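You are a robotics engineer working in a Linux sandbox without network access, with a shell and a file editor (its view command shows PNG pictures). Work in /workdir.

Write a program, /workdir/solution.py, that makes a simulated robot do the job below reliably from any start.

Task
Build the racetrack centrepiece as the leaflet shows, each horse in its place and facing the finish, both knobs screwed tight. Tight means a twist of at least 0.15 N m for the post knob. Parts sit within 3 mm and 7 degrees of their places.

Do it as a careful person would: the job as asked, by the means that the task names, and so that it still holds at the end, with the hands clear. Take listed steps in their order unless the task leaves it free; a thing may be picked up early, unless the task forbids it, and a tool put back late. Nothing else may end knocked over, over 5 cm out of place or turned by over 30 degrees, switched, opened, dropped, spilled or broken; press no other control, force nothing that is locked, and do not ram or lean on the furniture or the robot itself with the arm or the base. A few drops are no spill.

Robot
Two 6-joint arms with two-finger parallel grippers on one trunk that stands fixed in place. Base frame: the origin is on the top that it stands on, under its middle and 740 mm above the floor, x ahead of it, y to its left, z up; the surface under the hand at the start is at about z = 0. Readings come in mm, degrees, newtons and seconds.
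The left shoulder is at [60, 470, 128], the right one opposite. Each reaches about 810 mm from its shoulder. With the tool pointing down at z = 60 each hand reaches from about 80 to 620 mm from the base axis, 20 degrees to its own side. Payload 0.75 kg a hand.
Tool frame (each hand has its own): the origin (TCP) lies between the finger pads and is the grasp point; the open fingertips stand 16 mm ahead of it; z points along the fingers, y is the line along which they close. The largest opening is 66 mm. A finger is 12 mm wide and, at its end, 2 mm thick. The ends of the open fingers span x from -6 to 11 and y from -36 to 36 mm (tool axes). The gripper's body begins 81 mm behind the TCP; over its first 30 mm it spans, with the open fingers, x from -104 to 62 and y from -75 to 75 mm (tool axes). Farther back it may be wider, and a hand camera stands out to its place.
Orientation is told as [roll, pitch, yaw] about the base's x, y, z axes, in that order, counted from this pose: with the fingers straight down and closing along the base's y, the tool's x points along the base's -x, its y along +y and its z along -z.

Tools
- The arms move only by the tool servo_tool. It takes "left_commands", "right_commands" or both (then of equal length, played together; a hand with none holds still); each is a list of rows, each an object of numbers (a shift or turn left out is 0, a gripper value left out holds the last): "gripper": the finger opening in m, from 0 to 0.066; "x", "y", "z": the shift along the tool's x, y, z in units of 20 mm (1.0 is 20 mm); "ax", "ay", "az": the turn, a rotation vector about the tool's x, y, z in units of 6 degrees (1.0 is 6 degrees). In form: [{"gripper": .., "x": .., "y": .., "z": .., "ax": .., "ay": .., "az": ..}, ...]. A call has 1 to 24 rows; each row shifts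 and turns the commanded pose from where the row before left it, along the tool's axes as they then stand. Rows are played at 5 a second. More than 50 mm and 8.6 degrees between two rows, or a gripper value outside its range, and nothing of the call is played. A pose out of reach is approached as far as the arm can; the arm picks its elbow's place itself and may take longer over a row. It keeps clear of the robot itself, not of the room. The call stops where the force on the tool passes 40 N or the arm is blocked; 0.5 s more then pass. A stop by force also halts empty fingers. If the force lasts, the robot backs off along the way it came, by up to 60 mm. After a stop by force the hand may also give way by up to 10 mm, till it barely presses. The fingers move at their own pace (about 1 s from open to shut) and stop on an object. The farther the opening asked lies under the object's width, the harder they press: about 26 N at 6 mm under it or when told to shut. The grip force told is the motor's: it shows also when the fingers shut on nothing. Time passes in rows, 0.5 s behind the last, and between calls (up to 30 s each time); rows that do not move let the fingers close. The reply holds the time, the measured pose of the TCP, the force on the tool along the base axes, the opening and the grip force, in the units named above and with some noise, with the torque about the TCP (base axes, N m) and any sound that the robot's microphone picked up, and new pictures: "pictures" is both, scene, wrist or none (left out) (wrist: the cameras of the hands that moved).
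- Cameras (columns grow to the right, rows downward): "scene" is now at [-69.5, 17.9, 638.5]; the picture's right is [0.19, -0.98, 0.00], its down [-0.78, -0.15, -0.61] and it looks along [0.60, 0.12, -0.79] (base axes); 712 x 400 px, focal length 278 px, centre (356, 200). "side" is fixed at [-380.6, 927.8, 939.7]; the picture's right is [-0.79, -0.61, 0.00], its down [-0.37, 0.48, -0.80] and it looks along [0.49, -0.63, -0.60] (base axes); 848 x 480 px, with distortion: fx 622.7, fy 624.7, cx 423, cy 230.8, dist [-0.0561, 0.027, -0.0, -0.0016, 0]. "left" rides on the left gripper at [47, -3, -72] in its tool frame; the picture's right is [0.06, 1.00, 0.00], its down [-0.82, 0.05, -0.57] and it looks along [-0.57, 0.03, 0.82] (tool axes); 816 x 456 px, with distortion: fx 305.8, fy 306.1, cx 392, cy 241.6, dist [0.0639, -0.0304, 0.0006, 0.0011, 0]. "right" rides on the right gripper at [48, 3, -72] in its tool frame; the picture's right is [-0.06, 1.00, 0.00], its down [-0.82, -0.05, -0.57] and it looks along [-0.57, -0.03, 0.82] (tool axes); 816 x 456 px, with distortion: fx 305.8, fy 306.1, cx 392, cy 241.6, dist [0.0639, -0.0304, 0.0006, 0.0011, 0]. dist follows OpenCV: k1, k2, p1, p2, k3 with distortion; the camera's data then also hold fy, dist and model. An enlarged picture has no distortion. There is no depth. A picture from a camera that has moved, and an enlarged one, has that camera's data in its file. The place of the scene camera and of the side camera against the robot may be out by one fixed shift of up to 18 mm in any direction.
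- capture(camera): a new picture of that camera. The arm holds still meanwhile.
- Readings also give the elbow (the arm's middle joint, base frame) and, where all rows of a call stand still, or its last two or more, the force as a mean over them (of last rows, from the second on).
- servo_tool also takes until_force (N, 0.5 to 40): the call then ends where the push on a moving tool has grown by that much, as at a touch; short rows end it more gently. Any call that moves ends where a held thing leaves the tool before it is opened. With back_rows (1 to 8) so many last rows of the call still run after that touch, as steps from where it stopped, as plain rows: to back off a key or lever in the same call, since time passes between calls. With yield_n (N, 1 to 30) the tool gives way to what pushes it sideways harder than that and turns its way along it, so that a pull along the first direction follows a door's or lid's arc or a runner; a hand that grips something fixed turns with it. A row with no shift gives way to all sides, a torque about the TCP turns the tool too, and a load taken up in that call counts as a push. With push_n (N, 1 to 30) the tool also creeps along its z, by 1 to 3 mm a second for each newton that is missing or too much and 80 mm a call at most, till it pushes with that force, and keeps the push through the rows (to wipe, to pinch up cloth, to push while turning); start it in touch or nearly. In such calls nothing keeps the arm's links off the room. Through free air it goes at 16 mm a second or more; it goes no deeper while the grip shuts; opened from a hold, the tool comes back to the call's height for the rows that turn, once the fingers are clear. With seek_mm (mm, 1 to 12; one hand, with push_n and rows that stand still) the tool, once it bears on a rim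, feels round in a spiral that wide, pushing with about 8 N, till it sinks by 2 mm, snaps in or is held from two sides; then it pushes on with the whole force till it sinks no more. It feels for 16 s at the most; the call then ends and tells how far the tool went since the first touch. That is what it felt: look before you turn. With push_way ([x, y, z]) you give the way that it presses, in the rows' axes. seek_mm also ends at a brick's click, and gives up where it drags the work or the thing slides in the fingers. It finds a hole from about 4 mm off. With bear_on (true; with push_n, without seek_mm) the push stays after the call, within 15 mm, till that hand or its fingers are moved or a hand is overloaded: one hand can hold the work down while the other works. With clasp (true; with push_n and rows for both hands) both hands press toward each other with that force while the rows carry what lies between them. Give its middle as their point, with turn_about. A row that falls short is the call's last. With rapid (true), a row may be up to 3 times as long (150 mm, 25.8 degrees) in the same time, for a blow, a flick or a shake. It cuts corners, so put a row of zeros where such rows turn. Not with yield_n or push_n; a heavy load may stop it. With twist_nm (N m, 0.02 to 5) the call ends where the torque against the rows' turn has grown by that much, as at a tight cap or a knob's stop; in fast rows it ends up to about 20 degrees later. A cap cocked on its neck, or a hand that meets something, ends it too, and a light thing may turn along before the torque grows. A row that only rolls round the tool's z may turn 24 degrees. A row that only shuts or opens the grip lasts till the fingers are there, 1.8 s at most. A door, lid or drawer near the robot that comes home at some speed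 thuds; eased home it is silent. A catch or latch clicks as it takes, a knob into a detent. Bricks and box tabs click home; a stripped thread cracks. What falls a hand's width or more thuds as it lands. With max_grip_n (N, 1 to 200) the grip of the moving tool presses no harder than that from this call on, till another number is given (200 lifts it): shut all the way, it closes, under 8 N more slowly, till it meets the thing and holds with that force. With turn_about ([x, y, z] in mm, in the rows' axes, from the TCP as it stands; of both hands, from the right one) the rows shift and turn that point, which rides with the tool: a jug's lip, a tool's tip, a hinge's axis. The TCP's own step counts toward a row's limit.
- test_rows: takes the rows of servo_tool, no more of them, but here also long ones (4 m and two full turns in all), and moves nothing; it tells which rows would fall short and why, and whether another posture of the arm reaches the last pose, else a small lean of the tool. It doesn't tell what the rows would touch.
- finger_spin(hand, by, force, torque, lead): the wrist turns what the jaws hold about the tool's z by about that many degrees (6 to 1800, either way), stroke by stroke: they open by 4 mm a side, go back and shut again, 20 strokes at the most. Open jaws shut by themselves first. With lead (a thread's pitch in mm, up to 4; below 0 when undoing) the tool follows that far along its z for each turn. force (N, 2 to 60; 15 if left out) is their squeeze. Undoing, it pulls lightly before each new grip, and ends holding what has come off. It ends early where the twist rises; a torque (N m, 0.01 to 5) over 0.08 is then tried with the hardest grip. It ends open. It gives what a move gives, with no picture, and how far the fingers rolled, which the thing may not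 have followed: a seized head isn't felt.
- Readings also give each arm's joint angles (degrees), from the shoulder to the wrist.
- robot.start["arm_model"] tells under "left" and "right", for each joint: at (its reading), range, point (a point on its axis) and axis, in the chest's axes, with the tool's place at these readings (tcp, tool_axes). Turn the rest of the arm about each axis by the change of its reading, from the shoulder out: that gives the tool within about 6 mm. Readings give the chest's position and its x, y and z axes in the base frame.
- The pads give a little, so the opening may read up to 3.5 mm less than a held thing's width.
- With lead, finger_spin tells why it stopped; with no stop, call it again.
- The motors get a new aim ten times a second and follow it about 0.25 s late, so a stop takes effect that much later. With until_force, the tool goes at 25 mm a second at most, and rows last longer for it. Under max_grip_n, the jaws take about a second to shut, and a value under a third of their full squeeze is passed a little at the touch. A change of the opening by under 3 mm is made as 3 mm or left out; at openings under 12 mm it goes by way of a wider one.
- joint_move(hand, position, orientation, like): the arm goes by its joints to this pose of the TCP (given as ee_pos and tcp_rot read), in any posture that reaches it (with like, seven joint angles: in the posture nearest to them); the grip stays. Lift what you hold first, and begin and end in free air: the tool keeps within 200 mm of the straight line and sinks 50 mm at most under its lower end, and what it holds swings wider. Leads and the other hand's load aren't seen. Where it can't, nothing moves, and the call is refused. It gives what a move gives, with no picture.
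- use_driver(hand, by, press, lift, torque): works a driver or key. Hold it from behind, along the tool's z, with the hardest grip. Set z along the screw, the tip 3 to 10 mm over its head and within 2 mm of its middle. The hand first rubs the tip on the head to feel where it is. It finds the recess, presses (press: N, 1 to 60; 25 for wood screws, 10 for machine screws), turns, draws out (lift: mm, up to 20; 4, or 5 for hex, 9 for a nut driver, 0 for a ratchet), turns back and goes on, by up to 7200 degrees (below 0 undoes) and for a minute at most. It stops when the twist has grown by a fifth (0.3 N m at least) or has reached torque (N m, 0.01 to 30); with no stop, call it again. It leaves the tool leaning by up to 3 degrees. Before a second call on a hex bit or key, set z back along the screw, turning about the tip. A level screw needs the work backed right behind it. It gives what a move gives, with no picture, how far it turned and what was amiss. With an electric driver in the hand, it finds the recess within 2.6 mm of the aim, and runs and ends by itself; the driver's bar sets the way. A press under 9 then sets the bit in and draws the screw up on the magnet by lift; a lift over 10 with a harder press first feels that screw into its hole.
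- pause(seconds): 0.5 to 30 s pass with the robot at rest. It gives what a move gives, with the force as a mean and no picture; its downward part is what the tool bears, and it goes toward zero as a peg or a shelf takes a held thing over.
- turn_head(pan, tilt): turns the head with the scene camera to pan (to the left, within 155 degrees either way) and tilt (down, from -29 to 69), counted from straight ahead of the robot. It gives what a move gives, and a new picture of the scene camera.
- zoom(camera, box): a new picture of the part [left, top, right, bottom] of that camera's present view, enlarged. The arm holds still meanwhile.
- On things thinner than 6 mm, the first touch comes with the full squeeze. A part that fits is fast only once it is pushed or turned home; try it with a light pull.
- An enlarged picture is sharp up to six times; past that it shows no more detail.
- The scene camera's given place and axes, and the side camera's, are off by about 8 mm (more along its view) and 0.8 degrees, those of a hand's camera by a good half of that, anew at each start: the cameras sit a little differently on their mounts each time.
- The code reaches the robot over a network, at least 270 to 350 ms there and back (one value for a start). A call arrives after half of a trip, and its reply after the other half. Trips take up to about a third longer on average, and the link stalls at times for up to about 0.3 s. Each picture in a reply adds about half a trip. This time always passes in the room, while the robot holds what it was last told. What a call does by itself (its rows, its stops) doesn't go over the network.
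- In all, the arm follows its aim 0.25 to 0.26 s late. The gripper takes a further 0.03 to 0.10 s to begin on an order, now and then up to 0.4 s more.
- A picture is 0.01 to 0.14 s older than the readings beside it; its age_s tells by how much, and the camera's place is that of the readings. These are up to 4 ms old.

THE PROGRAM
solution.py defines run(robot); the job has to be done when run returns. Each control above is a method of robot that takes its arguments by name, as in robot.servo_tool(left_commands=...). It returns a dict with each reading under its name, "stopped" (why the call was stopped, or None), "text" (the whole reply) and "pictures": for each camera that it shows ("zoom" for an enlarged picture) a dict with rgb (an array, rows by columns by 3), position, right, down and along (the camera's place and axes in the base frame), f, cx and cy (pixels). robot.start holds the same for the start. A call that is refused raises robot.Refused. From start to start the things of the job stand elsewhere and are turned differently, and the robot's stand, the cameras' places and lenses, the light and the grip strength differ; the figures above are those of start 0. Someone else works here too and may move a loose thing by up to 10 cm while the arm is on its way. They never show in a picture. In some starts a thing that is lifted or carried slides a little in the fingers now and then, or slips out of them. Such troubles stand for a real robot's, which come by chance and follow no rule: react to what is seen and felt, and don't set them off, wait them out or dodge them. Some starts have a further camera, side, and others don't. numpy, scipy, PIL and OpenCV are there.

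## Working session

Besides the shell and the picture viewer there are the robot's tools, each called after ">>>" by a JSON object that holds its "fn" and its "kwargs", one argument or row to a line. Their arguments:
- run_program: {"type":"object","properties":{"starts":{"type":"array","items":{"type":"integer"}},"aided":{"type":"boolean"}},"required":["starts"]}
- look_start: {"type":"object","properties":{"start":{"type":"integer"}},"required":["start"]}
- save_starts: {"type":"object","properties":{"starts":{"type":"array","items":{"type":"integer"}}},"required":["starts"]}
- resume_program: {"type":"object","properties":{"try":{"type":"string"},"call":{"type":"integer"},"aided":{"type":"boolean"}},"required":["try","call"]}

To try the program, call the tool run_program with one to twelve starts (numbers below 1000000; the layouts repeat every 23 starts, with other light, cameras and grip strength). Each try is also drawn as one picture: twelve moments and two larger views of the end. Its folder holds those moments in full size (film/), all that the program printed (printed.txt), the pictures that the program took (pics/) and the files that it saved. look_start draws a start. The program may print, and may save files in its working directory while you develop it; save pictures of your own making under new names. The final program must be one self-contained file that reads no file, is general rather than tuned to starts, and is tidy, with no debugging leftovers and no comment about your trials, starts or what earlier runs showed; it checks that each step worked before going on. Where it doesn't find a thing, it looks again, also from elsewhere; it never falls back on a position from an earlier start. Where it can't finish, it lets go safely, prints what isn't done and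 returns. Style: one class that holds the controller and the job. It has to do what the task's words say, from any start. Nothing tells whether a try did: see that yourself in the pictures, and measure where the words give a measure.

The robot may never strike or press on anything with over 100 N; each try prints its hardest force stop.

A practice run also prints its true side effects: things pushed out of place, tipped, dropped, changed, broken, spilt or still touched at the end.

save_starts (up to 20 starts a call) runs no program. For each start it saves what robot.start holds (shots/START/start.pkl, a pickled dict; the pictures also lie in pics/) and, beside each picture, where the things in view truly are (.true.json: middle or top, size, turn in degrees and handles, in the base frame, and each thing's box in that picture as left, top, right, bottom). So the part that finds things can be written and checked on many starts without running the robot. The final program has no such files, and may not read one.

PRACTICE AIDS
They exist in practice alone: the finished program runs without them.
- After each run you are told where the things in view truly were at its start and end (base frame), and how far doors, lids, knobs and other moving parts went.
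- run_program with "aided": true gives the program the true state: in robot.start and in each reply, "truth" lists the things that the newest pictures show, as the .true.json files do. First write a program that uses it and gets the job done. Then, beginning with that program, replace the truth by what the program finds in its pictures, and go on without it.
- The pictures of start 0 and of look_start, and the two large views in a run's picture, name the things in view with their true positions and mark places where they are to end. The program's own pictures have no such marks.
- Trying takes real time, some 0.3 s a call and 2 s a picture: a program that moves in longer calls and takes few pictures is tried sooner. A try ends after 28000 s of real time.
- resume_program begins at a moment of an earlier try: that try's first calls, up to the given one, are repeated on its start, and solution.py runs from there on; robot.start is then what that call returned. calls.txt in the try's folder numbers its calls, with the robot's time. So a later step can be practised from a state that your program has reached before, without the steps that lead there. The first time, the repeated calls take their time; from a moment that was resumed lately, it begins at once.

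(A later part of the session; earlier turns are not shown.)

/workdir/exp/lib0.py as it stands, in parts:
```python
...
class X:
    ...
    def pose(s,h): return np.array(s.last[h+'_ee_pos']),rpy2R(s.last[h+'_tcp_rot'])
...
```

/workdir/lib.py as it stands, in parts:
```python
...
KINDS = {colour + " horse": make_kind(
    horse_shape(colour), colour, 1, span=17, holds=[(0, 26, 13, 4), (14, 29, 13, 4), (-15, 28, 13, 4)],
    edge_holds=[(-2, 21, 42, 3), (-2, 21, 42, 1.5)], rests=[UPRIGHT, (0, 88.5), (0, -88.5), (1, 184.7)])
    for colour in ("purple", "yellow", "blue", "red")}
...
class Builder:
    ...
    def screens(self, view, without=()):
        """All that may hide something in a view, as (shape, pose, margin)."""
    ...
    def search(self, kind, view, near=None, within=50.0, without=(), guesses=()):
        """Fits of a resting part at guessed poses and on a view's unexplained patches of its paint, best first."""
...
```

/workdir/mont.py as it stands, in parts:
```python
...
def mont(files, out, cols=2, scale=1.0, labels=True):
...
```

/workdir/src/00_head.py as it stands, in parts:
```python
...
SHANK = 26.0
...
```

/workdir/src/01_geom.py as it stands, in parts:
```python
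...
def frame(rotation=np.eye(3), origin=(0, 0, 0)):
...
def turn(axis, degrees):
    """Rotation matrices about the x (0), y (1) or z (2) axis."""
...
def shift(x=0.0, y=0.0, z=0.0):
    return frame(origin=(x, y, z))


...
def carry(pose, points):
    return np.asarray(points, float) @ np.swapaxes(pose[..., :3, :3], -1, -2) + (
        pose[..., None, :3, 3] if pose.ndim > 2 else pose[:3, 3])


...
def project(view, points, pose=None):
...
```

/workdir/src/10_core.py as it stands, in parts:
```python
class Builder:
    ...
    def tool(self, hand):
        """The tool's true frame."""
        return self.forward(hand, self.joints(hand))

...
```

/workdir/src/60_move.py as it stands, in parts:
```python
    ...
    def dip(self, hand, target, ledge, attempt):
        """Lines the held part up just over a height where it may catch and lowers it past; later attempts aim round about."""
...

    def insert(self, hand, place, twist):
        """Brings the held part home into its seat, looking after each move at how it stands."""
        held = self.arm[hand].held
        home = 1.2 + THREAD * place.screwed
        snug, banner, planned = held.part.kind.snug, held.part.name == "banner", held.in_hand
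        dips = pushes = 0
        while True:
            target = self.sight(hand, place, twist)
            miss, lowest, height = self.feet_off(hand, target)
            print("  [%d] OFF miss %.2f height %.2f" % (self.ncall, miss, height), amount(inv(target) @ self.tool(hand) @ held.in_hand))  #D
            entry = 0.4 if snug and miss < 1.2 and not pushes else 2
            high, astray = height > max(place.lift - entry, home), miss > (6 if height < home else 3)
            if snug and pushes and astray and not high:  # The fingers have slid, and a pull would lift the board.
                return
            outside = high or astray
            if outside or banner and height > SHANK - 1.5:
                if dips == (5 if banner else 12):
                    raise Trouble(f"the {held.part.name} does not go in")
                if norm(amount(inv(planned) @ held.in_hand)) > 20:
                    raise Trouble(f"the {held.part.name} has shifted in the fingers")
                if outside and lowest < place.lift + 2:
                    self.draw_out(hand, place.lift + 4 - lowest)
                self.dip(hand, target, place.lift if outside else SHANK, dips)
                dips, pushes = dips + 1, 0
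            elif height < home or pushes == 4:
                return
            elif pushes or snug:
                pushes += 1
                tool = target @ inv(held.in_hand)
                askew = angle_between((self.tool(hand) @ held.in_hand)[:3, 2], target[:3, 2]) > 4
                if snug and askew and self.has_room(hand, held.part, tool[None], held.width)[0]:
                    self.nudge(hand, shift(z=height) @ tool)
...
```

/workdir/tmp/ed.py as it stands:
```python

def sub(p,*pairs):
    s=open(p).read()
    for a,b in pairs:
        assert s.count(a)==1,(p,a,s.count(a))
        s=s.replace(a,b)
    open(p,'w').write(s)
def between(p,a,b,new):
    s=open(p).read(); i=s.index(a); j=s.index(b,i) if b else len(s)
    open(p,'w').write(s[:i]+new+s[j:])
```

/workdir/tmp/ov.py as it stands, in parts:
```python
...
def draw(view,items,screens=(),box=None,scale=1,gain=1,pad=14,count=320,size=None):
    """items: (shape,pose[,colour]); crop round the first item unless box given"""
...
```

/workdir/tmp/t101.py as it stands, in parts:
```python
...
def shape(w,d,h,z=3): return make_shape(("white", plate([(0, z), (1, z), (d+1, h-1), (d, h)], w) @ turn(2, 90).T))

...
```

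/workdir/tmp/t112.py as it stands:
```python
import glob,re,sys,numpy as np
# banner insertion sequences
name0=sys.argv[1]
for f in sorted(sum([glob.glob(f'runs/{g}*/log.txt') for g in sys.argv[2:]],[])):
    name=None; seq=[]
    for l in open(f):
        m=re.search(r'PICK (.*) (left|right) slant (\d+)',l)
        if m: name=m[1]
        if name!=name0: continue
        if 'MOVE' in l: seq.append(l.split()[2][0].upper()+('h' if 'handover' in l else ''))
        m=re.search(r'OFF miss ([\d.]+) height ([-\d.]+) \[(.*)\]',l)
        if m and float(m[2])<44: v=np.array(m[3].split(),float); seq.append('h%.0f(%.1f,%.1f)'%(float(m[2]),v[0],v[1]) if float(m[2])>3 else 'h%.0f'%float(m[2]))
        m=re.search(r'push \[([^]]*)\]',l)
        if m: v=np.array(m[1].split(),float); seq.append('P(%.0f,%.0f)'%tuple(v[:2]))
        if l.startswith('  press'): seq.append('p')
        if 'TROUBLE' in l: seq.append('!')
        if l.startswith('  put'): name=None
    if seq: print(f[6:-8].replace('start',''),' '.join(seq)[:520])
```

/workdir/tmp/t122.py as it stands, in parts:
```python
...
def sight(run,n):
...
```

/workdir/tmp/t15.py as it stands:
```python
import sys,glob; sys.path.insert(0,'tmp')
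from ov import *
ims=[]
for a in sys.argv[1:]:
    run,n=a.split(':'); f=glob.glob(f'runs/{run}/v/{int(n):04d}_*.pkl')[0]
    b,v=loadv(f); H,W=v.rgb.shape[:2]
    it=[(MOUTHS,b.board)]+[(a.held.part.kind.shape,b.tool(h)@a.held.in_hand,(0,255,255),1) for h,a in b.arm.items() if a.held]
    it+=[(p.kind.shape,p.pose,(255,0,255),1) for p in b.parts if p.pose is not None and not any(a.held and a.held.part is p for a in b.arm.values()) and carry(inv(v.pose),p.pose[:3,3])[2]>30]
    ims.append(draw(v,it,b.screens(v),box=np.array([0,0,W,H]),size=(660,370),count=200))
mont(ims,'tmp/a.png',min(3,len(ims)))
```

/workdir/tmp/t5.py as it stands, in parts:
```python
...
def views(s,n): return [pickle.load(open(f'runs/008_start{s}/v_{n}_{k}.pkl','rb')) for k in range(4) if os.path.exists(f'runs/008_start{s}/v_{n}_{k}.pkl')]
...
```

```bash
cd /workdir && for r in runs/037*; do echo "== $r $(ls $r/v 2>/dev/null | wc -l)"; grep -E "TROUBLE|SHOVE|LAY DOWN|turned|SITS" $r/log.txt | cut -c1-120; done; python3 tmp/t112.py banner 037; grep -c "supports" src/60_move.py
```

```text
== runs/037_start1012 353
  turned 2112.0 True
[875] TROUBLE the knob slipped out
  turned 1983.0 True
== runs/037_start1014 304
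  turned 1992.0 True
  turned 1971.0 True
== runs/037_start1017 316
[385] TROUBLE the trophy is not where it was
  turned 1983.0 True
  turned 1983.0 True
== runs/037_start1036 389
[384] TROUBLE the bush was missed
  turned 2141.0 True
[1010] TROUBLE the knob slipped out
  turned 1986.0 True
== runs/037_start1038 357
  turned 2136.0 True
[952] TROUBLE the knob slipped out
  turned 1989.0 True
== runs/037_start1039 321
  turned 1986.0 True
  turned 1972.0 True
== runs/037_start1041 328
[349] TROUBLE the podium is upside down
  turned 1980.0 True
  turned 1978.0 True
== runs/037_start1042 310
[279] TROUBLE the left arm was stopped on its way
  turned 1979.0 True
[737] TROUBLE the knob slipped out
  turned 1965.0 True
== runs/037_start1044 315
  turned 1983.0 True
  turned 1976.0 True
== runs/037_start1045 303
  turned 1984.0 True
  turned 1972.0 True
== runs/037_start1046 581
[400] TROUBLE the bush has shifted in the fingers
[616] TROUBLE the banner does not go in
[663] TROUBLE the banner does not go in
[708] TROUBLE the banner does not go in
[760] TROUBLE the banner does not go in
[809] TROUBLE the banner does not go in
[856] TROUBLE the banner does not go in
[907] TROUBLE the banner does not go in
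[952] TROUBLE the banner does not go in
[995] TROUBLE the banner does not go in
[1053] TROUBLE the knob slipped out
  turned 2144.0 True
  turned 1979.0 True
== runs/037_start1049 340
  turned 2096.0 True
  turned 1976.0 True
37_1012 R h30(-1.2,1.2) h26(-0.9,-0.4) h28(-0.7,0.9) h21(-0.7,0.5) P(1,2) h2 p h1
37_1014 R h35(0.0,1.3) h30(-0.1,0.4) h22(-0.0,-0.3) P(-0,0) h-0
37_1017 R h29(-0.7,0.8) h20(-0.9,0.2) P(1,1) h1
37_1036 R h30(-1.1,0.1) h21(-0.3,0.1) P(1,1) h0
37_1038 R L h30(-0.5,-0.6) h20(-0.7,-1.0) P(-0,-0) h0
37_1039 R h28(-0.0,-0.0) h22(0.0,-0.2) P(-0,1) h0
37_1041 R h30(0.5,1.0) h21(0.5,0.8) P(-0,0) h0
37_1042 R h30(0.8,-0.5) h27(0.6,-1.0) h27(-1.1,-0.6) h23(-0.3,-0.0) P(1,0) h0
37_1044 R h29(0.1,-0.0) h26(-0.1,0.7) h27(0.9,-0.4) h18(0.3,0.3) P(-0,0) h-0
37_1045 R h30(0.4,0.0) h21(0.5,-0.9) P(1,1) h1
37_1046 R h27(-0.8,-0.5) h27(-0.3,-0.8) h27(-0.7,0.4) h27(-0.6,0.9) h27(-0.2,0.2) ! R h29(0.1,1.4) h27(-0.1,-0.4) h27(-0.8,1.1) h27(-0.0,0.4) h27(0.4,-0.1) ! R h29(-0.0,-0.3) h27(-0.6,0.4) h27(0.6,-0.9) h27(0.2,-0.2) h27(-0.6,1.4) ! R h43(4.1,-0.4) h36(-0.5,0.1) h36(-0.6,0.6) h36(0.6,0.5) h36(1.0,-0.6) h36(-1.0,-0.4) ! R h29(-0.1,0.0) h27(-0.7,-0.5) h27(-0.5,0.9) h26(0.1,-0.3) h27(-0.6,0.5) ! R h41(1.8,-1.1) h36(0.4,0.4) h27(-0.5,-0.4) h27(-0.3,-0.6) h27(-0.0,0.4) h27(0.2,0.2) ! R h44(-0.7,-1.3) h36(1.2,0.9) h36(-0.1,-0.2)
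37_1049 R h30(0.8,0.9) h24(0.6,-0.1) P(-1,1) h0
1
```

```bash
cd /workdir && for s in 1012 1036 1038 1042 1046; do echo "== $s"; grep -B16 "TROUBLE the knob slipped" runs/037_start$s/log.txt | grep -vE "error|stands" | cut -c1-150 | tail -12;  grep -A60 "TROUBLE the knob slipped" runs/037_start$s/log.txt | grep -m1 PICK; done
```

```text
== 1012
  settle [-0.81 -0.35 -1.68] 0.89
  press 8 5 [ 0.16  0.89 -0.14] [0.1, -0.8, 15.1]
CHECKPOINT s16 call 864 t 1344.5
[864] PICK knob left slant 12 width 16 skew 0 cost 9.7 at [517.87 550.77  12.85] t 1344.5
  look knob 0.84 1.00 [1.33 3.01 2.33 5.11 0.   0.27]
  search 0.89 [ 3.  3.  3.  5. -0.  0.] []
  settle [-0.18  0.71  0.66] 0.74
  grip 14.8 of 16
  held 0.90 [(80, 0.9)] [ 1.56 -0.16 -0.46 -0.26 -5.29 -0.35]
[873] MOVE left cost 10.0 handover t 1360.8
STOP 874 servo_tool stopped in row 8 (left hand): the held thing left the tool; the commanded pose is now the measured one
[875] TROUBLE the knob slipped out
[901] PICK knob left slant 42 width 25 skew 0 cost 9.5 at [562.7  395.93  11.53] t 1401.8
== 1036
  held 0.90 [(69, 0.91)] [-0.38 -0.12  0.58 -0.15  0.49  0.02]
  put 0.87 [(110, 0.87)] [-0.74  0.73 -1.69  0.68  0.19  0.03]
[1000] PICK knob right slant 0 width 25 skew 0 cost 0.2 at [150.   0.   0.] t 1692.9
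  look knob 0.86 1.00 [-0.39  0.26 -0.69  0.    0.   -0.  ]
  search 0.87 [-1.  0. -2.  0.  0. -0.] []
  settle [-0.25 -1.44 -0.27] 1.46
  grip 23.0 of 25
  held 0.88 [(73, 0.88)] [ 0.31 -0.36 -0.77 -0.18 -0.52  0.02]
[1007] MOVE right cost 0.4 goal t 1703.0
  board 0.71 [-0.02  0.34  0.    0.    0.    0.04]
STOP 1009 servo_tool stopped in row 6 (right hand): the held thing left the tool; the commanded pose is now the measured one
[1010] TROUBLE the knob slipped out
[1040] PICK knob right slant 42 width 25 skew 0 cost 10.3 at [205.75 -75.03  10.29] t 1765.2
== 1038
  press 8 5 [0.4  0.49 1.3 ] [2.2, -1.3, 22.7]
CHECKPOINT s16 call 942 t 1661.1
[942] PICK knob left slant 27 width 16 skew 12 cost 14.8 at [629.75 439.41  12.8 ] t 1661.1
  look knob 0.83 1.00 [ 0.02 -0.18  0.8   2.42  0.    0.13]
  search 0.83 [ 0. -0.  1.  3.  0.  0.] []
  settle [-0.81  1.52  1.91] 1.72
  settle [0.46 1.42 2.12] 1.49
  grip 14.0 of 16
  held 0.88 [(77, 0.88)] [ 0.3   0.52 -1.36 -0.19 -6.08  0.  ]
[950] MOVE left cost 10.8 handover t 1676.7
STOP 951 servo_tool stopped in row 7 (left hand): the held thing left the tool; the commanded pose is now the measured one
[952] TROUBLE the knob slipped out
[972] PICK knob left slant 48 width 16 skew -33 cost 37.2 at [660.86 402.95  12.36] t 1708.8
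== 1042
  press 8 5 [ 0.49 -0.17  1.06] [-1.8, -2.3, 17.4]
CHECKPOINT s16 call 725 t 1088.9
[725] PICK knob left slant 27 width 16 skew 0 cost 10.0 at [485.67 491.28  12.41] t 1088.9
  look knob 0.73 1.00 [ 1.06 -1.17  1.21 -2.38  0.   -0.12]
  search 0.77 [ 2. -1.  2. -2.  0. -0.] []
  settle [-1.76 -0.43 -0.73] 1.82
  settle [ 0.31 -0.23  0.27] 0.39
  grip 14.8 of 16
  held 0.91 [(96, 0.91)] [ 3.31 -0.07 -2.09 -0.14  2.48  0.06]
[735] MOVE left cost 9.6 handover t 1107.4
STOP 736 servo_tool stopped in row 8 (left hand): the held thing left the tool; the commanded pose is now the measured one
[737] TROUBLE the knob slipped out
[763] PICK knob left slant 27 width 16 skew 0 cost 10.4 at [420.28 409.67  49.35] t 1154.4
== 1046
  search 0.86 [ 0.  0.  2. -1. -0. -0.] []
  settle [0.2  0.33 0.1 ] 0.39
  grip 14.9 of 16
  held 0.91 [(85, 0.91)] [ 0.83  0.17 -0.61  0.27 -4.77  0.35]
[1042] MOVE left cost 19.4 handover t 1547.9
  held 0.87 [(86, 0.88)] [-0.27 -0.01  0.54  0.16 -0.73  0.29]
  taker 0.84 [(108, 0.83)] [ 1.44  0.04 -4.42 -0.14 -0.39  0.05]
  settle [-0.09 -2.13 -2.13] 2.13
  settle [-0.42 -0.46 -1.24] 0.62
  grip 23.0 of 25
STOP 1052 servo_tool stopped in row 1 (right hand): the held thing left the tool; the commanded pose is now the measured one
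[1053] TROUBLE the knob slipped out
[1085] PICK knob right slant 28 width 25 skew 0 cost 17.0 at [148.94 -42.68   6.38] t 1633.3
```

```bash
cd /workdir && cat tmp/t91.py; python3 tmp/t91.py 037_start1012 869 875 | cut -c1-220; python3 tmp/t91.py 037_start1036 1004 1010 | cut -c1-220;  python3 tmp/t91.py 037_start1046 1046 1053 | cut -c1-220; grep -c "slipped out" runs/03[1-7]*/log.txt | grep -v ":0"; grep -h "slipped out" runs/03[1-6]*/log.txt
```

```text
import sys,pickle,numpy as np
np.set_printoptions(precision=1,suppress=True,linewidth=200)
run,lo,hi=sys.argv[1],int(sys.argv[2]),int(sys.argv[3])
for n,(c,kw,r) in enumerate(pickle.load(open(f'runs/{run}/log.pkl','rb')),1):
    if lo<=n<=hi and 't' in r:
        hs=[h for h in('left','right') if h+'_commands' in kw or kw.get('hand')==h]
        print(n,c,hs,[len(kw.get(h+'_commands',[])) for h in hs],'t',r['t'],*[ (h[0],np.array(r[h+'_ee_pos']),np.array(r[h+'_force']),r[h+'_gripper_width']) for h in('left','right')],r.get('stopped') or '')
870 servo_tool ['left'] [9] t 1357.9 ('l', array([510.6, 552.4,  27.3]), array([1.3, 0.7, 2.8]), 39.8) ('r', array([ 336.2, -467.2,  277.3]), array([-0.7,  0.7, -2.1]), 65.5) 
871 servo_tool ['left'] [1] t 1359.4 ('l', array([510. , 551. ,  26.2]), array([2.2, 1.1, 3.3]), 14.8) ('r', array([ 336.2, -467.2,  277.3]), array([ 0. ,  0.5, -1.4]), 65.5) 
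872 servo_tool ['left'] [3] t 1360.8 ('l', array([509.1, 551.6,  36.3]), array([-1.8, -0.3, -3.8]), 14.8) ('r', array([ 336.2, -467.2,  277.3]), array([ 0.2,  0.8, -2.4]), 65.5) 
874 servo_tool ['left'] [24] t 1365.5 ('l', array([525.2, 387.5, 165. ]), array([-2.7,  0.4, -1.1]), 0.0) ('r', array([ 336.3, -467. ,  277.3]), array([0.8, 0.6, 0.8]), 65.5) stopped in row 8 (left hand): the held thing 
875 joint_move ['left'] [0] t 1366.5 ('l', array([525.2, 387.5, 164.9]), array([-0.5, -0.7, -0.3]), 0.0) ('r', array([ 336.3, -467. ,  277.3]), array([0.9, 0.3, 0.7]), 65.5) 
1004 servo_tool ['right'] [8] t 1700.0 ('l', array([319.7, 514.9, 279.2]), array([ 0.2,  0.4, -3. ]), 65.6) ('r', array([145.8,   0.4,  31.1]), array([0.1, 1.2, 1.8]), 49.3) 
1005 servo_tool ['right'] [1] t 1701.4 ('l', array([319.7, 514.9, 279.2]), array([ 0. ,  0.6, -1.8]), 65.6) ('r', array([145.8,   0.5,  31. ]), array([-0.5,  2. ,  6.2]), 23.0) 
1006 servo_tool ['right'] [3] t 1703.0 ('l', array([319.7, 514.9, 279.2]), array([ 0.3,  0.3, -2.9]), 65.6) ('r', array([145.9,   0.1,  42.1]), array([-1.9, -1.9, -3.9]), 23.0) 
1009 servo_tool ['right'] [12] t 1707.1 ('l', array([319.7, 514.9, 279.4]), array([0. , 0. , 0.1]), 65.6) ('r', array([153.2,  -1.9, 161.8]), array([0.5, 4.3, 2.1]), 0.0) stopped in row 6 (right hand): the held thing lef
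1010 joint_move ['right'] [0] t 1708.2 ('l', array([319.7, 515. , 279.4]), array([1.1, 0.1, 0.2]), 65.6) ('r', array([153.2,  -2.2, 161.8]), array([ 0.1, -2. , -1.6]), 0.0) 
1046 servo_tool ['right'] [19] t 1562.1 ('l', array([ 266.6, -104.1,  116.8]), array([-1.1,  5.9, -3.3]), 14.9) ('r', array([ 325.5, -153.4,  121.9]), array([ 0.4, -1.2,  1.4]), 34.8) 
1047 joint_move ['right'] [0] t 1563.2 ('l', array([ 266.6, -104.1,  116.8]), array([-1. ,  4.8, -2.1]), 14.9) ('r', array([ 327.6, -154.3,  123.1]), array([-5.9, -2.1,  0. ]), 34.8) 
1049 servo_tool ['right'] [8] t 1566.3 ('l', array([ 266.6, -104.2,  116.8]), array([-2.3,  4.7, -3. ]), 14.9) ('r', array([ 290. , -128.3,  103.3]), array([ 6.4,  2.9, -1.1]), 34.8) 
1050 joint_move ['right'] [0] t 1567.4 ('l', array([ 266.6, -104.2,  116.8]), array([-1.5,  5.5, -2.7]), 14.9) ('r', array([ 289.7, -126.6,  104.2]), array([-1.7, -1.3, -0.7]), 34.8) 
1051 servo_tool ['right'] [1] t 1568.8 ('l', array([ 266.8, -104.2,  117.5]), array([-0.8,  0.7, -0.1]), 14.9) ('r', array([ 290.9, -126.4,  104.6]), array([-0.5, -2.7,  0.7]), 23.0) 
1052 servo_tool ['left'] [1] t 1570.4 ('l', array([ 266.8, -103.6,  117.1]), array([-1.7,  2.9, -0.1]), 25.9) ('r', array([ 290.7, -126.3,  104.6]), array([-2.7, -1.4, -0.2]), 0.0) stopped in row 1 (right hand): the held
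1053 servo_tool ['left'] [7] t 1572.6 ('l', array([243.4, -81.9, 177.7]), array([ 3.4, -9.5,  1.1]), 25.9) ('r', array([ 290.7, -126.3,  104.6]), array([-1.7, -1.9,  0.4]), 0.0) 
runs/031_start95/log.txt:1
runs/031_start97/log.txt:3
runs/032_start103/log.txt:1
runs/032_start14/log.txt:1
runs/033_start17/log.txt:1
runs/033_start39/log.txt:1
runs/034_start66/log.txt:1
runs/034_start71/log.txt:1
runs/035_start1023/log.txt:2
runs/037_start1012/log.txt:1
runs/037_start1036/log.txt:1
runs/037_start1038/log.txt:1
runs/037_start1042/log.txt:1
runs/037_start1046/log.txt:1
[308] TROUBLE the bush slipped out
[230] TROUBLE the fence slipped out
[425] TROUBLE the bush slipped out
[869] TROUBLE the knob slipped out
[687] TROUBLE the knob slipped out
[840] TROUBLE the knob slipped out
[542] TROUBLE the banner slipped out
[567] TROUBLE the post slipped out
[507] TROUBLE the podium slipped out
[492] TROUBLE the banner slipped out
[327] TROUBLE the bush slipped out
[657] TROUBLE the knob slipped out
```

```bash
cd /workdir && awk '/PICK banner/{p=1} /TROUBLE/{if(p){n++; if(n==2){print; exit}}} p' runs/037_start1046/log.txt | grep -vE "stands|error|settle" | cut -c1-150; awk '/^\[995\]/{p=1} /  put/{if(p){print; exit}} p' runs/037_start1046/log.txt | grep -vE "stands|error|settle" | cut -c1-150; cat > tmp/t129.py <<'EOF'
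from t122 import *
ims=[]
for a in sys.argv[1:]:
    run,n=a.split(':'); b,h,views,error,place=sight(run,int(n))
    held=b.arm[h].held; feet=carry(b.tool(h)@held.in_hand,held.part.kind.feet)
    for v in views[1:]:
      for ft in feet:
        H,W=v.rgb.shape[:2]
        c=project(v,ft[None])[0]; r=v.focal[0]*34/norm(ft-v.pose[:3,3])
        box=np.r_[np.clip(c-r,0,(W-8,H-8)),np.clip(c+r,8,(W,H))].astype(int)
        it=[(p.kind.shape,error@p.pose,(255,0,255)) for p in b.parts if p.name=='post']
        ims.append(draw(v,it,b.screens(v,b.parts),box=box,size=(400,400),count=300))
mont(ims,'tmp/a.png',4)
EOF
rm -f tmp/a.png; python3 tmp/t129.py $(grep -A400 "PICK banner" runs/037_start1046/log.txt | grep OFF | head -3 | sed 's/ *\[\([0-9]*\)\].*/037_start1046:\1/')
```

```text
[569] PICK banner right slant 30 width 18 skew 0 cost 4.3 at [ 544.77 -256.2    -3.  ] t 908.8
  route 0.12 4
  look banner 0.92 0.76 [-2.43  3.48  0.89  0.    0.   -0.14]
  grip 16.8 of 18
  held 0.90 [(119, 0.89)] [ 0.86 -0.13 -1.49 -0.13  0.14  0.04]
[579] MOVE right cost 2.0 goal t 933.5
  board 0.80 [0.04 0.21 0.   0.   0.   0.04]
  held 0.92 [(119, 0.89), (233, 0.94)] [ 1.65 -0.15 -0.71  1.25 -0.17  0.81]
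  [586] OFF miss 0.92 height 46.05 [ 0.66 -0.62 45.65  1.06  0.27  0.02]
  dip [-0.77 -0.94 26.98] [4.3, 13.4, 1.9]
  held 0.93 [(119, 0.89), (231, 0.96)] [ 0.02 -0.18  0.01  0.69 -0.01  0.42]
  [591] OFF miss 0.98 height 27.31 [-0.78 -0.49 26.95  0.67  0.24 -0.07]
  dip [-0.56 -0.67 26.31] [4.6, 11.6, 4.7]
  held 0.93 [(120, 0.89), (231, 0.96)] [ 0.14 -0.07 -0.    0.26 -0.17  0.21]
  [596] OFF miss 0.87 height 26.74 [-0.32 -0.77 26.59  1.16  0.1   0.02]
  dip [ 0.11  0.02 26.67] [3.3, 9.1, 9.7]
  held 0.92 [(120, 0.88), (231, 0.95)] [-0.36 -0.08 -0.36  0.4  -0.36  0.24]
  [601] OFF miss 0.93 height 26.87 [-0.69  0.38 26.73  0.99 -0.09 -0.16]
  dip [-0.11  1.22 21.87] [2.9, 12.9, 2.7]
  held 0.92 [(120, 0.87), (226, 0.95)] [ 0.37  0.04 -0.12 -0.12 -3.19 -0.07]
  [609] OFF miss 1.21 height 26.91 [-0.55  0.94 22.14  0.12  3.22  0.04]
  dip [-0.05  0.12 26.72] [3.4, 11.2, 4.0]
  held 0.92 [(121, 0.87), (228, 0.95)] [-0.27 -0.03  0.02  0.07 -0.2   0.04]
  [615] OFF miss 0.52 height 26.80 [-0.25  0.19 26.7   0.93 -0.07 -0.17]
  draw 23.0 19.5
[616] TROUBLE the banner does not go in
  board 0.80 [0.01 0.   0.   0.   0.   0.  ]
[622] MOVE right cost 2.7 goal t 992.4
  board 0.80 [0.01 0.01 0.   0.   0.   0.  ]
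  held 0.88 [(120, 0.86), (228, 0.9)] [ 0.25  0.06  0.15 -0.22 -0.14 -0.14]
  [628] OFF miss 1.57 height 45.07 [-0.46 -1.21 44.51 -0.55  0.38 -0.19]
  dip [-0.58 -0.04 28.14] [3.6, 13.6, 1.9]
  held 0.91 [(119, 0.86), (226, 0.94)] [-0.06 -0.11 -0.17  0.41 -0.02  0.28]
  [636] OFF miss 1.62 height 28.92 [ 0.05  1.44 28.4   0.37  0.35 -0.12]
  dip [-0.27 -0.19 26.85] [3.9, 11.6, 3.4]
  held 0.92 [(119, 0.86), (227, 0.95)] [ 0.1   0.01  0.33 -0.11 -0.14 -0.06]
  [642] OFF miss 0.57 height 26.71 [-0.06 -0.41 26.64  0.55  0.05 -0.11]
  dip [-0.1   0.87 25.55] [3.1, 9.3, 2.0]
  held 0.91 [(121, 0.86), (224, 0.94)] [ 0.19  0.   -0.28  0.1  -0.8   0.02]
  [649] OFF miss 1.34 height 26.99 [-0.76  1.08 25.78  0.48  0.81  0.  ]
  dip [ 0.72  0.15 26.81] [-0.1, -1.2, 5.7]
  held 0.91 [(121, 0.86), (226, 0.94)] [-0.82 -0.05 -0.48  0.14 -0.14  0.17]
  [657] OFF miss 0.47 height 26.95 [-0.02  0.39 26.66  0.88 -0.19 -0.05]
  dip [ 1.07 -0.37 26.74] [2.8, 10.6, 8.1]
  held 0.91 [(121, 0.88), (226, 0.93)] [-1.04 -0.12  0.03  0.22  0.05  0.19]
  [662] OFF miss 0.51 height 26.97 [ 0.39 -0.05 26.04  0.85 -0.63 -0.19]
  draw 21.0 19.4
[663] TROUBLE the banner does not go in
[995] TROUBLE the banner does not go in
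  board 0.80 [ 0. -0.  0.  0.  0. -0.]
[1001] MOVE right cost 2.9 goal t 1484.6
  board 0.80 [-0.01  0.01  0.    0.    0.    0.  ]
  held 0.89 [(132, 0.85), (240, 0.91)] [-1.   -0.16  7.36 -0.53  0.65 -0.38]
  [1007] OFF miss 2.47 height 42.90 [ 1.82 -1.56 42.03 -0.13 -0.59  0.03]
  dip [ 0.15  0.53 27.25] [3.7, 14.2, 1.9]
  held 0.93 [(124, 0.94), (237, 0.94)] [ 0.82  0.21 -3.31  0.22  0.02  0.17]
  [1015] OFF miss 2.60 height 31.04 [-0.06  2.54 30.86  0.14  0.13 -0.03]
  dip [-1.01  0.16 18.17] [4.0, 13.3, 1.6]
  held 0.94 [(124, 0.94), (236, 0.95)] [ 0.01 -0.01  0.16  0.05 -0.01  0.03]
  [1023] OFF miss 0.81 height 18.40 [-0.62  0.35 17.93 -0.38  0.31 -0.13]
  push [-0.56  0.44  0.98] [3.7, 12.7, 2.8]
  held 0.95 [(125, 0.93), (226, 0.96)] [-0.34 -0.02 -0.08  0.21  0.18  0.15]
  [1027] OFF miss 0.90 height 0.87 [-0.76  0.42  0.72  0.52  0.1  -0.04]
  put 0.94 [(192, 0.89), (250, 0.97)] [-0.69 -0.13  0.1   2.09  0.07 -0.09]Traceback (most recent call last):
  File "/workdir/tmp/t129.py", line 4, in <module>
    run,n=a.split(':'); b,h,views,error,place=sight(run,int(n))
                                              ~~~~~^^^^^^^^^^^^
  File "/workdir/tmp/t122.py", line 15, in sight
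    with contextlib.redirect_stdout(io.StringIO()): views,error=b.views_round(h,None,place)
                                                                ~~~~~~~~~~~~~^^^^^^^^^^^^^^
  File "/workdir/lib.py", line 2019, in views_round
    points = np.r_[points, points * (1, 1, 0) + (0, 0, self.board[2, 3])]
                           ~~~~~~~^~~~~~~~~~~
TypeError: can't multiply sequence by non-int of type 'NoneType'
```

View /workdir/tmp/a.png

```text
The path /workdir/tmp/a.png does not exist. Please provide a valid path.
```

```bash
cd /workdir && sed -i 's/views_round(h,None,place)/views_round(h,np.zeros((1,3)),place)/' tmp/t122.py; awk '/^\[579\]/{p=1} /\[596\] OFF/{if(p){print; exit}} p' runs/037_start1046/log.txt | grep -E "error|OFF" | cut -c1-170; rm -f tmp/a.png; python3 tmp/t15.py 037_start1046:{584,585,586,594,595,596}
```

```text
  error 0.74 [(106, 0.75)] [-0.32  0.27 -0.25 -0.01  0.01  0.12]
  error 0.79 [(212, 0.77), (86, 0.8), (158, 0.84)] [ 0.09  0.32  0.41  0.16 -0.06 -0.01]
  error 0.75 [(112, 0.66), (94, 0.67), (300, 0.82), (296, 0.75)] [-0.51  1.5  -0.28 -0.07  0.04 -0.03]
  [586] OFF miss 0.92 height 46.05 [ 0.66 -0.62 45.65  1.06  0.27  0.02]
  error 0.91 [(68, 0.94)] [-0.24  0.11 -0.23 -0.01  0.01  0.08]
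  error 0.77 [(194, 0.74), (75, 0.77), (122, 0.83)] [ 0.21  0.32  0.27  0.16 -0.06 -0.03]
  error 0.78 [(108, 0.67), (91, 0.69), (266, 0.83), (257, 0.78)] [-0.54  0.66  0.45 -0.04  0.09 -0.03]
  [591] OFF miss 0.98 height 27.31 [-0.78 -0.49 26.95  0.67  0.24 -0.07]
  error 0.86 [(71, 0.91)] [-0.34  0.32 -0.43 -0.01  0.01  0.08]
  error 0.76 [(195, 0.75), (77, 0.78), (120, 0.77)] [ 0.2   0.33  0.41  0.16 -0.07 -0.02]
  error 0.77 [(107, 0.67), (91, 0.7), (263, 0.84), (257, 0.77)] [-0.65  0.68  0.37  0.    0.1   0.02]
  [596] OFF miss 0.87 height 26.74 [-0.32 -0.77 26.59  1.16  0.1   0.02]
```

View /workdir/tmp/a.png

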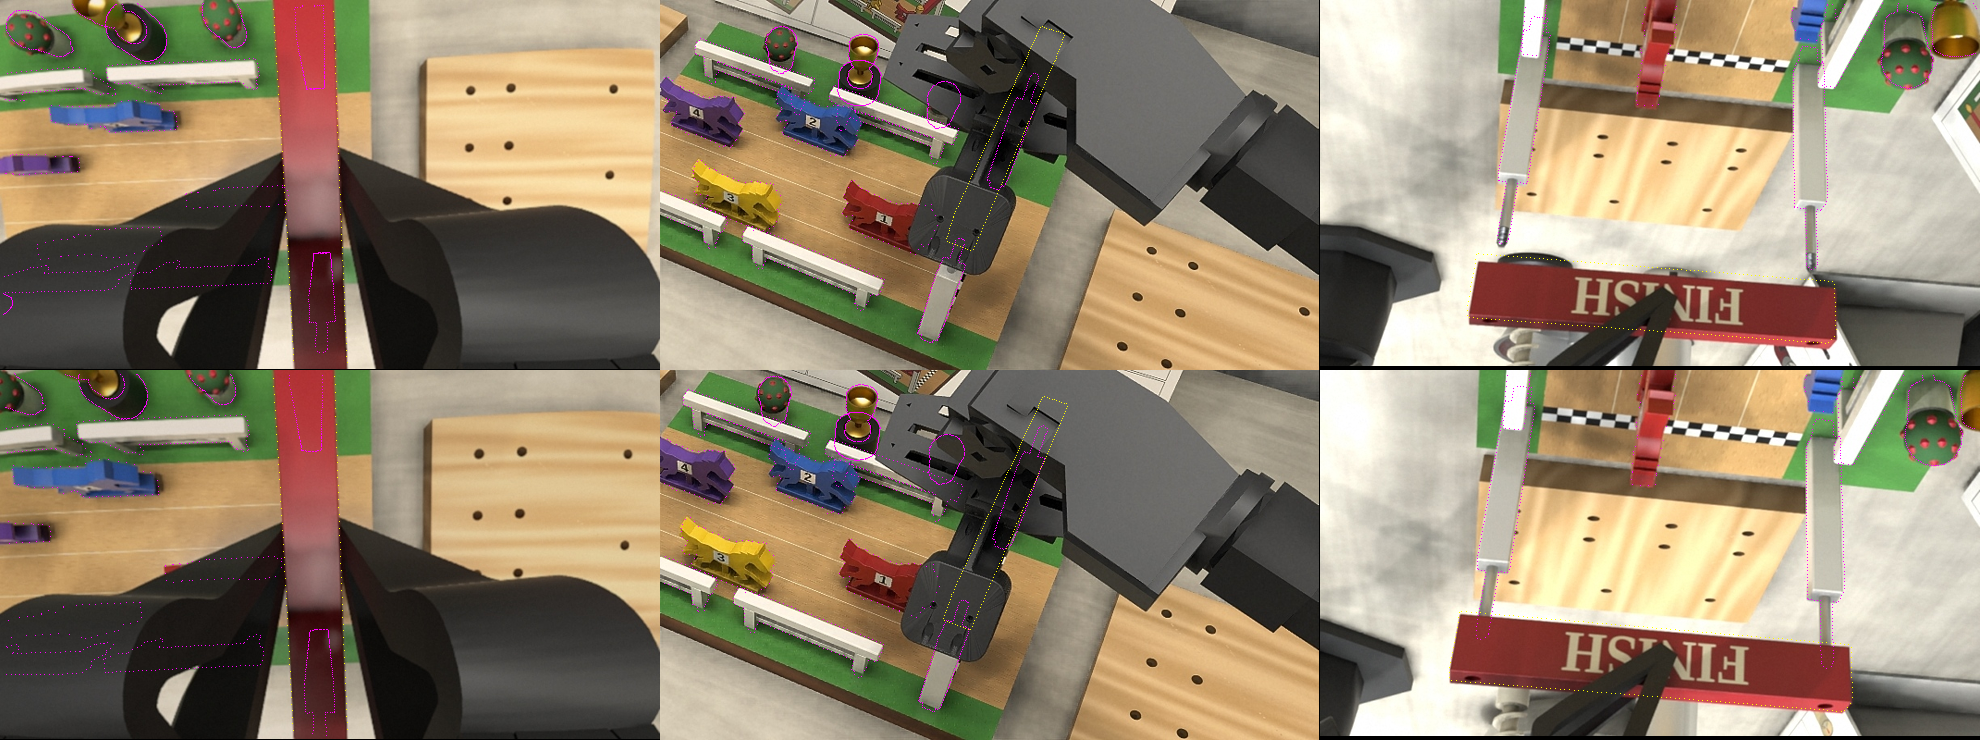

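```bash
cd /workdir && cat > tmp/t130.py <<'EOF'
import glob,re,sys,numpy as np
rows=[]
for f in sorted(sum([glob.glob(f'runs/{g}*/log.txt') for g in sys.argv[1:]],[])):
    name=None; prevh=None; d=None
    for l in open(f):
        m=re.search(r'PICK (.*) (left|right) slant (\d+)',l)
        if m: name=m[1]; prevh=None
        if name!='banner': continue
        if 'MOVE' in l: prevh=None; d=None
        m=re.search(r'  dip \[([^]]*)\]',l)
        if m: d=np.array(m[1].split(),float)
        m=re.search(r'\[(\d+)\] OFF miss ([\d.]+) height ([-\d.]+) \[(.*)\]',l)
        if m:
            v=np.array(m[4].split(),float)
            if d is not None and prevh is not None and prevh<34:
                e=np.radians(v[4])*85; w=np.radians(v[5])*85
                rows.append((f[5:-8],int(m[1]),v[0],v[1]-w,v[1]+w,v[2]+e,v[2]-e,v[3],d[0],d[1]))
            prevh=float(m[3]); d=None
        if l.startswith('  put'): name=None
for r in sorted(rows,key=lambda r:(r[0],r[3]+r[4])): print('%s %4d x %5.1f  y %5.1f %5.1f  h %5.1f %5.1f roll %4.1f  dip %5.1f %5.1f'%r, '*'*(int(r[5]<25)+int(r[6]<25)))
EOF
python3 tmp/t130.py 037_start1046
```

```text
037_start1046  951 x  -0.2  y  -0.9  -1.3  h  26.8  26.6 roll -0.0  dip  -0.5  -0.5 
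037_start1046  694 x   0.6  y  -0.7  -1.1  h  26.4  26.7 roll  0.5  dip   0.5  -1.1 
037_start1046  596 x  -0.3  y  -0.8  -0.7  h  26.7  26.4 roll  1.2  dip  -0.6  -0.7 
037_start1046  844 x  -0.3  y  -0.5  -0.7  h  26.6  26.6 roll  0.1  dip  -0.5  -0.8 
037_start1046  788 x  -0.7  y  -0.4  -0.6  h  26.6  26.2 roll  0.3  dip  -0.4  -0.5 
037_start1046  642 x  -0.1  y  -0.2  -0.6  h  26.7  26.6 roll  0.6  dip  -0.3  -0.2 
037_start1046  800 x   0.1  y   0.2  -0.7  h  26.5  26.5 roll  0.5  dip   0.6   0.1 
037_start1046  702 x   0.2  y   0.0  -0.4  h  26.6  26.7 roll  0.4  dip  -0.2   0.1 
037_start1046  662 x   0.4  y   0.2  -0.3  h  25.1  27.0 roll  0.8  dip   1.1  -0.4 
037_start1046  983 x  -0.5  y   0.6  -0.3  h  26.8  26.7 roll  0.5  dip  -0.1  -0.7 
037_start1046  994 x  -0.5  y   0.4  -0.1  h  26.7  27.1 roll  0.5  dip   0.0  -0.2 
037_start1046  615 x  -0.2  y   0.4  -0.1  h  26.6  26.8 roll  0.9  dip  -0.1   0.1 
037_start1046  855 x   0.2  y   0.1   0.4  h  26.6  26.6 roll  0.8  dip  -1.0  -0.1 
037_start1046 1023 x  -0.6  y   0.5   0.2  h  18.4  17.5 roll -0.4  dip  -1.0   0.2 **
037_start1046  601 x  -0.7  y   0.6   0.1  h  26.6  26.9 roll  1.0  dip   0.1   0.0 
037_start1046  657 x  -0.0  y   0.5   0.3  h  26.4  26.9 roll  0.9  dip   0.7   0.1 
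037_start1046  687 x  -0.6  y   0.5   0.3  h  26.5  27.0 roll  0.7  dip   0.0   0.6 
037_start1046  940 x   1.0  y   0.8  -0.0  h  26.2  27.1 roll  0.8  dip   0.7   0.8 
037_start1046  849 x  -0.0  y   0.6   0.3  h  25.3  26.9 roll  0.8  dip   1.1   0.4 
037_start1046  808 x  -0.6  y   0.7   0.3  h  26.7  26.7 roll  0.6  dip  -0.5   0.2 
037_start1046  932 x   0.0  y   0.9   0.3  h  25.6  27.1 roll  0.8  dip   1.1   0.2 
037_start1046  988 x  -0.1  y   1.0   0.6  h  26.8  26.6 roll  0.6  dip  -0.1   1.4 
037_start1046  793 x  -0.5  y   0.8   1.1  h  26.8  20.0 roll  0.6  dip  -0.1   0.3 *
037_start1046  609 x  -0.6  y   0.9   1.0  h  26.9  17.4 roll  0.1  dip  -0.1   1.2 *
037_start1046  649 x  -0.8  y   1.1   1.1  h  27.0  24.6 roll  0.5  dip  -0.1   0.9 *
037_start1046  945 x   0.8  y   1.7   0.7  h  26.7  26.9 roll  0.4  dip   0.3   0.9 
037_start1046  707 x  -0.6  y   1.4   1.3  h  23.3  26.8 roll  0.9  dip   2.0   0.8 *
```

```bash
cd /workdir && awk '/\[702\] OFF/{p=1} /\[788\] OFF/{if(p){print; exit}} p' runs/037_start1046/log.txt | grep -vE "stands (.* horse|fence|bush|podium|trophy)|settle" | cut -c1-150
```

```text
  [702] OFF miss 0.47 height 26.74 [ 0.21 -0.17 26.65  0.37 -0.06 -0.14]
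  dip [ 2.01  0.76 26.49] [1.6, 3.9, 8.8]
  error 0.68 [(103, 0.69)] [-0.1   0.11 -0.32 -0.01 -0.    0.06]
  error 0.76 [(191, 0.74), (70, 0.85), (85, 0.72)] [-0.21  0.16  0.28  0.15  0.07 -0.02]
  error 0.60 [(111, 0.39), (93, 0.39), (260, 0.76), (266, 0.78)] [ 1.02  2.3  -0.68 -0.11 -0.43 -1.24]
  held 0.90 [(119, 0.85), (226, 0.93)] [-3.02 -0.29  2.03  0.01 -0.06  0.01]
  [707] OFF miss 1.54 height 26.80 [-0.58  1.35 25.04  0.87 -1.18 -0.05]
  draw 21.9 19.2
[708] TROUBLE the banner does not go in
  board 0.80 [-0.01  0.01  0.    0.    0.    0.  ]
  stands post 0.85/0.92 0.79/0.88 0.00/0.00
  stands post 0.75/0.92 0.72/0.85 0.04/0.71
[714] MOVE right cost 3.0 goal t 1111.9
  board 0.80 [0.01 0.   0.   0.   0.   0.  ]
  error 0.69 [(107, 0.7)] [-0.31  0.26 -0.3  -0.01  0.01  0.11]
  error 0.78 [(200, 0.76), (71, 0.83), (139, 0.78)] [-0.15  0.25  0.25  0.14  0.04  0.  ]
  error 0.74 [(112, 0.65), (94, 0.65), (309, 0.82), (295, 0.74)] [-0.85  0.53 -0.57 -0.06  0.01 -0.05]
  held 0.91 [(120, 0.9), (231, 0.92)] [ 0.99  0.13  6.32 -0.19 -0.78 -0.2 ]
  [720] OFF miss 4.14 height 42.95 [ 4.1  -0.4  41.82 -0.29  0.76 -0.1 ]
  dip [-0.18  0.04 32.39] [3.4, 10.5, 2.3]
  error 0.66 [(109, 0.68)] [-1.14  0.4   1.54  0.13 -0.39  0.15]
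  error 0.77 [(196, 0.75), (71, 0.82), (100, 0.78)] [-0.19  0.21  0.25  0.14  0.07  0.  ]
  error 0.76 [(108, 0.63), (93, 0.69), (284, 0.85), (270, 0.78)] [-1.06  0.26 -1.12 -0.04  0.1   0.1 ]
  held 0.86 [(121, 0.78), (227, 0.92)] [ 0.54  0.14 -2.18  0.17 -1.94  0.03]
  [726] OFF miss 0.98 height 36.05 [-0.53  0.05 32.56  0.32  2.35 -0.37]
  draw 9.9 8.1
  dip [-0.53  0.19 34.85] [3.9, 11.5, 3.4]
  error 0.68 [(112, 0.69)] [-0.31  0.02 -0.16 -0.01  0.    0.11]
  error 0.77 [(195, 0.75), (72, 0.84), (83, 0.76)] [-0.25  0.24  0.21  0.16  0.09 -0.01]
  error 0.76 [(112, 0.64), (94, 0.7), (296, 0.83), (283, 0.78)] [-0.98  0.12 -1.2  -0.1   0.04  0.04]
  held 0.88 [(120, 0.87), (227, 0.91)] [-0.21 -0.15  2.03  0.13 -0.99  0.07]
  [735] OFF miss 0.91 height 35.91 [-0.57  0.58 34.79  0.48  0.75  0.07]
  draw 5.3 3.8
  dip [ 0.27  0.32 34.19] [3.2, 11.0, 2.6]
  error 0.68 [(114, 0.68)] [ 0.07  0.26 -0.45 -0.01 -0.01  0.12]
  error 0.78 [(194, 0.75), (60, 0.88), (75, 0.79)] [-0.19  0.15  0.14  0.15  0.06 -0.02]
  error 0.73 [(107, 0.65), (92, 0.68), (290, 0.8), (276, 0.73)] [-0.43 -0.38 -2.55 -0.24 -0.04 -0.15]
  held 0.88 [(120, 0.89), (227, 0.9)] [ 0.19 -0.19  0.48  0.69  0.83  0.61]
  [744] OFF miss 0.95 height 35.69 [ 0.58  0.51 34.26  1.08 -0.96  0.18]
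  draw 6.2 2.3
  dip [ 0.36 -0.63 31.38] [3.7, 12.4, 2.7]
  error 0.67 [(107, 0.68)] [ 0.02 -0.08 -0.37 -0.02  0.    0.07]
  error 0.77 [(187, 0.74), (57, 0.86), (77, 0.81)] [-0.02  0.19 -0.01  0.17  0.04 -0.03]
  error 0.76 [(109, 0.67), (93, 0.73), (278, 0.8), (268, 0.79)] [-1.09  1.02  0.47  0.03  0.11  0.  ]
  held 0.93 [(119, 0.91), (228, 0.96)] [-0.15  0.11 -0.09 -0.62  2.76 -0.32]
  [753] OFF miss 1.25 height 35.75 [ 1.04 -0.57 31.45 -0.7  -2.9  -0.06]
  draw 11.8 11.5
  dip [-1.16  0.11 33.26] [3.6, 13.4, 4.3]
  error 0.68 [(110, 0.69)] [-0.14  0.1  -0.44 -0.02  0.02  0.11]
  error 0.77 [(198, 0.75), (73, 0.84), (105, 0.77)] [-0.2   0.23  0.28  0.15  0.06  0.01]
  error 0.73 [(110, 0.57), (92, 0.63), (288, 0.83), (273, 0.77)] [-1.51  0.55 -0.41  0.11  0.11  0.22]
  held 0.92 [(119, 0.89), (229, 0.94)] [ 0.46  0.08  0.32 -0.3  -1.85 -0.36]
  [759] OFF miss 1.09 height 36.10 [-0.98 -0.37 33.24 -0.    1.93 -0.02]
  draw 9.6 8.0
[760] TROUBLE the banner does not go in
  board 0.80 [-0.01 -0.01  0.    0.    0.   -0.  ]
  stands post 0.86/0.92 0.79/0.89 0.00/0.00
  stands post 0.75/0.92 0.71/0.85 0.03/0.86
[766] MOVE right cost 2.5 goal t 1179.5
  board 0.80 [0.01 0.   0.   0.   0.   0.  ]
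  error 0.66 [(123, 0.68)] [-0.83  0.49  1.52  0.15 -0.39  0.18]
  error 0.77 [(200, 0.76), (71, 0.83), (116, 0.75)] [-0.21  0.26  0.28  0.16  0.04 -0.  ]
  error 0.74 [(111, 0.65), (94, 0.7), (310, 0.82), (297, 0.72)] [-0.97  0.22 -1.97 -0.04  0.    0.01]
  held 0.84 [(120, 0.79), (229, 0.88)] [-0.31  0.14 -2.52 -0.14  0.63 -0.06]
  [772] OFF miss 1.10 height 47.25 [-0.7  -0.13 47.1  -0.04 -0.11 -0.11]
  dip [-0.7  -0.04 28.66] [2.6, 9.9, 0.4]
  error 0.70 [(109, 0.74)] [-1.97  0.61  2.01  0.14 -0.32  0.14]
  error 0.77 [(194, 0.74), (71, 0.82), (84, 0.79)] [-0.14  0.25  0.2   0.16  0.04 -0.01]
  error 0.76 [(109, 0.64), (91, 0.71), (282, 0.81), (266, 0.79)] [-0.94  0.15 -1.87 -0.07  0.02  0.01]
  held 0.84 [(121, 0.73), (227, 0.91)] [-0.13  0.02 -1.02  0.15 -0.04  0.15]
  [780] OFF miss 0.42 height 29.26 [-0.12  0.02 28.92  0.28  0.23 -0.18]
  dip [-0.36 -0.49 26.5 ] [3.8, 12.8, 4.2]
  error 0.68 [(109, 0.73)] [-1.4   0.58  2.21  0.13 -0.35  0.15]
  error 0.77 [(188, 0.74), (62, 0.87), (75, 0.79)] [-0.17  0.17  0.05  0.17  0.06 -0.02]
  error 0.79 [(107, 0.66), (91, 0.74), (270, 0.83), (265, 0.81)] [-0.81  0.76 -0.67 -0.01  0.1   0.05]
  held 0.86 [(121, 0.73), (226, 0.95)] [ 0.14  0.03 -0.02 -0.07 -0.3  -0.06]
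  [788] OFF miss 1.12 height 26.61 [-0.72 -0.5  26.4   0.26  0.14 -0.1 ]
```

```bash
cd /workdir && cp -r src tmp/src_037 && cat > tmp/e1.py <<'EOF'
from ed import *
sub("src/60_move.py",
("""        dips = pushes = 0
        while True:""",
"""        dips, pushes, cant = 0, 0, None
        while True:"""),
("""                if dips == (5 if banner else 12):
""","""                if dips >= (5 if banner and outside else 14):
"""),
("""                self.dip(hand, target, place.lift if outside else SHANK, dips)
""",
"""                if outside or lowest > SHANK - 2:
                    cant = None
                elif cant is None:
                    cant, dips = self.cant_of(hand, target), 0
                self.dip(hand, target if cant is None else target @ cant, place.lift if outside else SHANK, dips)
"""),
("""    def insert(self, hand, place, twist):
""",
"""    def cant_of(self, hand, target):
        \"\"\"The held banner's offset from a pose, canted so that its low end stays on the shank that it has found.\"\"\"
        off = inv(target) @ self.tool(hand) @ self.arm[hand].held.in_hand
        side, span = np.sign(off[2, 0]), KINDS["banner"].feet[:, 0].max()
        return shift(off[0, 3] + side * span, off[1, 3]) @ frame(turn(1, -2.2 * side)) @ shift(-side * span)

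    def insert(self, hand, place, twist):
"""))
EOF
python3 tmp/e1.py; ls exp; cat exp/common.py | head -30; grep -h CHECKPOINT runs/037_start1046/log.txt | tail -5; grep -n "^ *57[0-9]" runs/037_start1046/calls.txt | cut -c1-150; head -3 runs/037_start1046/calls.txt | cut -c1-200; ls runs/037_start1046 | head -40
```

```text
common.py
e1.py
e10.py
e11.py
e12.py
e13.py
e14.py
e15.py
e16.py
e17.py
e18.py
e2.py
e3.py
e4.py
e5.py
e6.py
e7.py
e8.py
e9.py
k0.py
lib0.py
v0.py
NAMES={'track fence':'fence','finish post':'post','finish banner':'banner','rose bush':'bush','podium':'podium','gold trophy':'trophy','post knob':'knob'}
def kname(t): return NAMES.get(t['name'],t['name'].replace('race',''))
def tpose(t):
    k=KINDS[kname(t)]
    return frame(turn(2,t['yaw'])@turn(1,t['tilt']),t['centre'])@shift(*-k.shape.middle)
def setup(b):
    for h in HANDS: b.wake(h)
    b.find_board()
    for h in HANDS: b.calibrate(h)
    r=b.solve_calibration(); print(len(b.sightings), 'board',amount(b.board)); print(r.x[4:].reshape(2,-1)); print('rms',np.std(r.fun[len(r.x):]))
    b.bench=b.board.copy(); b.leaflet=b.board@shift(-160,175,-18)
    b.checkpoint('cal')
def dump(b,name,view,**kw):
    pickle.dump(dict(view=view,**kw),open(f'v_{name}.pkl','wb'))
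def wzoom(b,h,v,pts):
    px=project(v,pts); size=np.array(v.rgb.shape[1::-1]); half=np.clip((np.ptp(px,axis=0)/size).max(),1/6,1)*size/2
    mid=np.clip((px.min(0)+px.max(0))/2,half,size-half)
    r=b.call('zoom',camera=h,box=[int(e) for e in np.r_[mid-half,mid+half]]); p=r['pictures']['zoom']
    return make_view(p,v.pose)
def truth(b,name,near=None):
    L=[t for t in b.reading['truth'] if name in t['name']]
    return None if not L else L[0] if near is None else min(L,key=lambda t:norm(np.array(t['centre'][:2])-near[:2]))
def tstr(t): return None if t is None else (t['centre'],t['yaw'],t['tilt'])
CHECKPOINT s13 call 539 t 865.1
CHECKPOINT s14 call 569 t 908.8
CHECKPOINT s15 call 1032 t 1525.8
CHECKPOINT s16 call 1367 t 2127.1
CHECKPOINT s17 call 1573 t 2424.2
570:570 915.7 s servo_tool
571:571 916.8 s joint_move
572:572 923.1 s servo_tool
573:573 926.4 s servo_tool
574:574 927.5 s joint_move
575:575 927.9 s capture
576:576 930.6 s servo_tool
577:577 932.1 s servo_tool
578:578 933.5 s servo_tool
579:579 933.9 s capture
1 2.3 s servo_tool
2 3.4 s joint_move
3 5.5 s servo_tool
calls.txt
film.png
log.pkl
log.txt
printed.txt
solution.py
v
```

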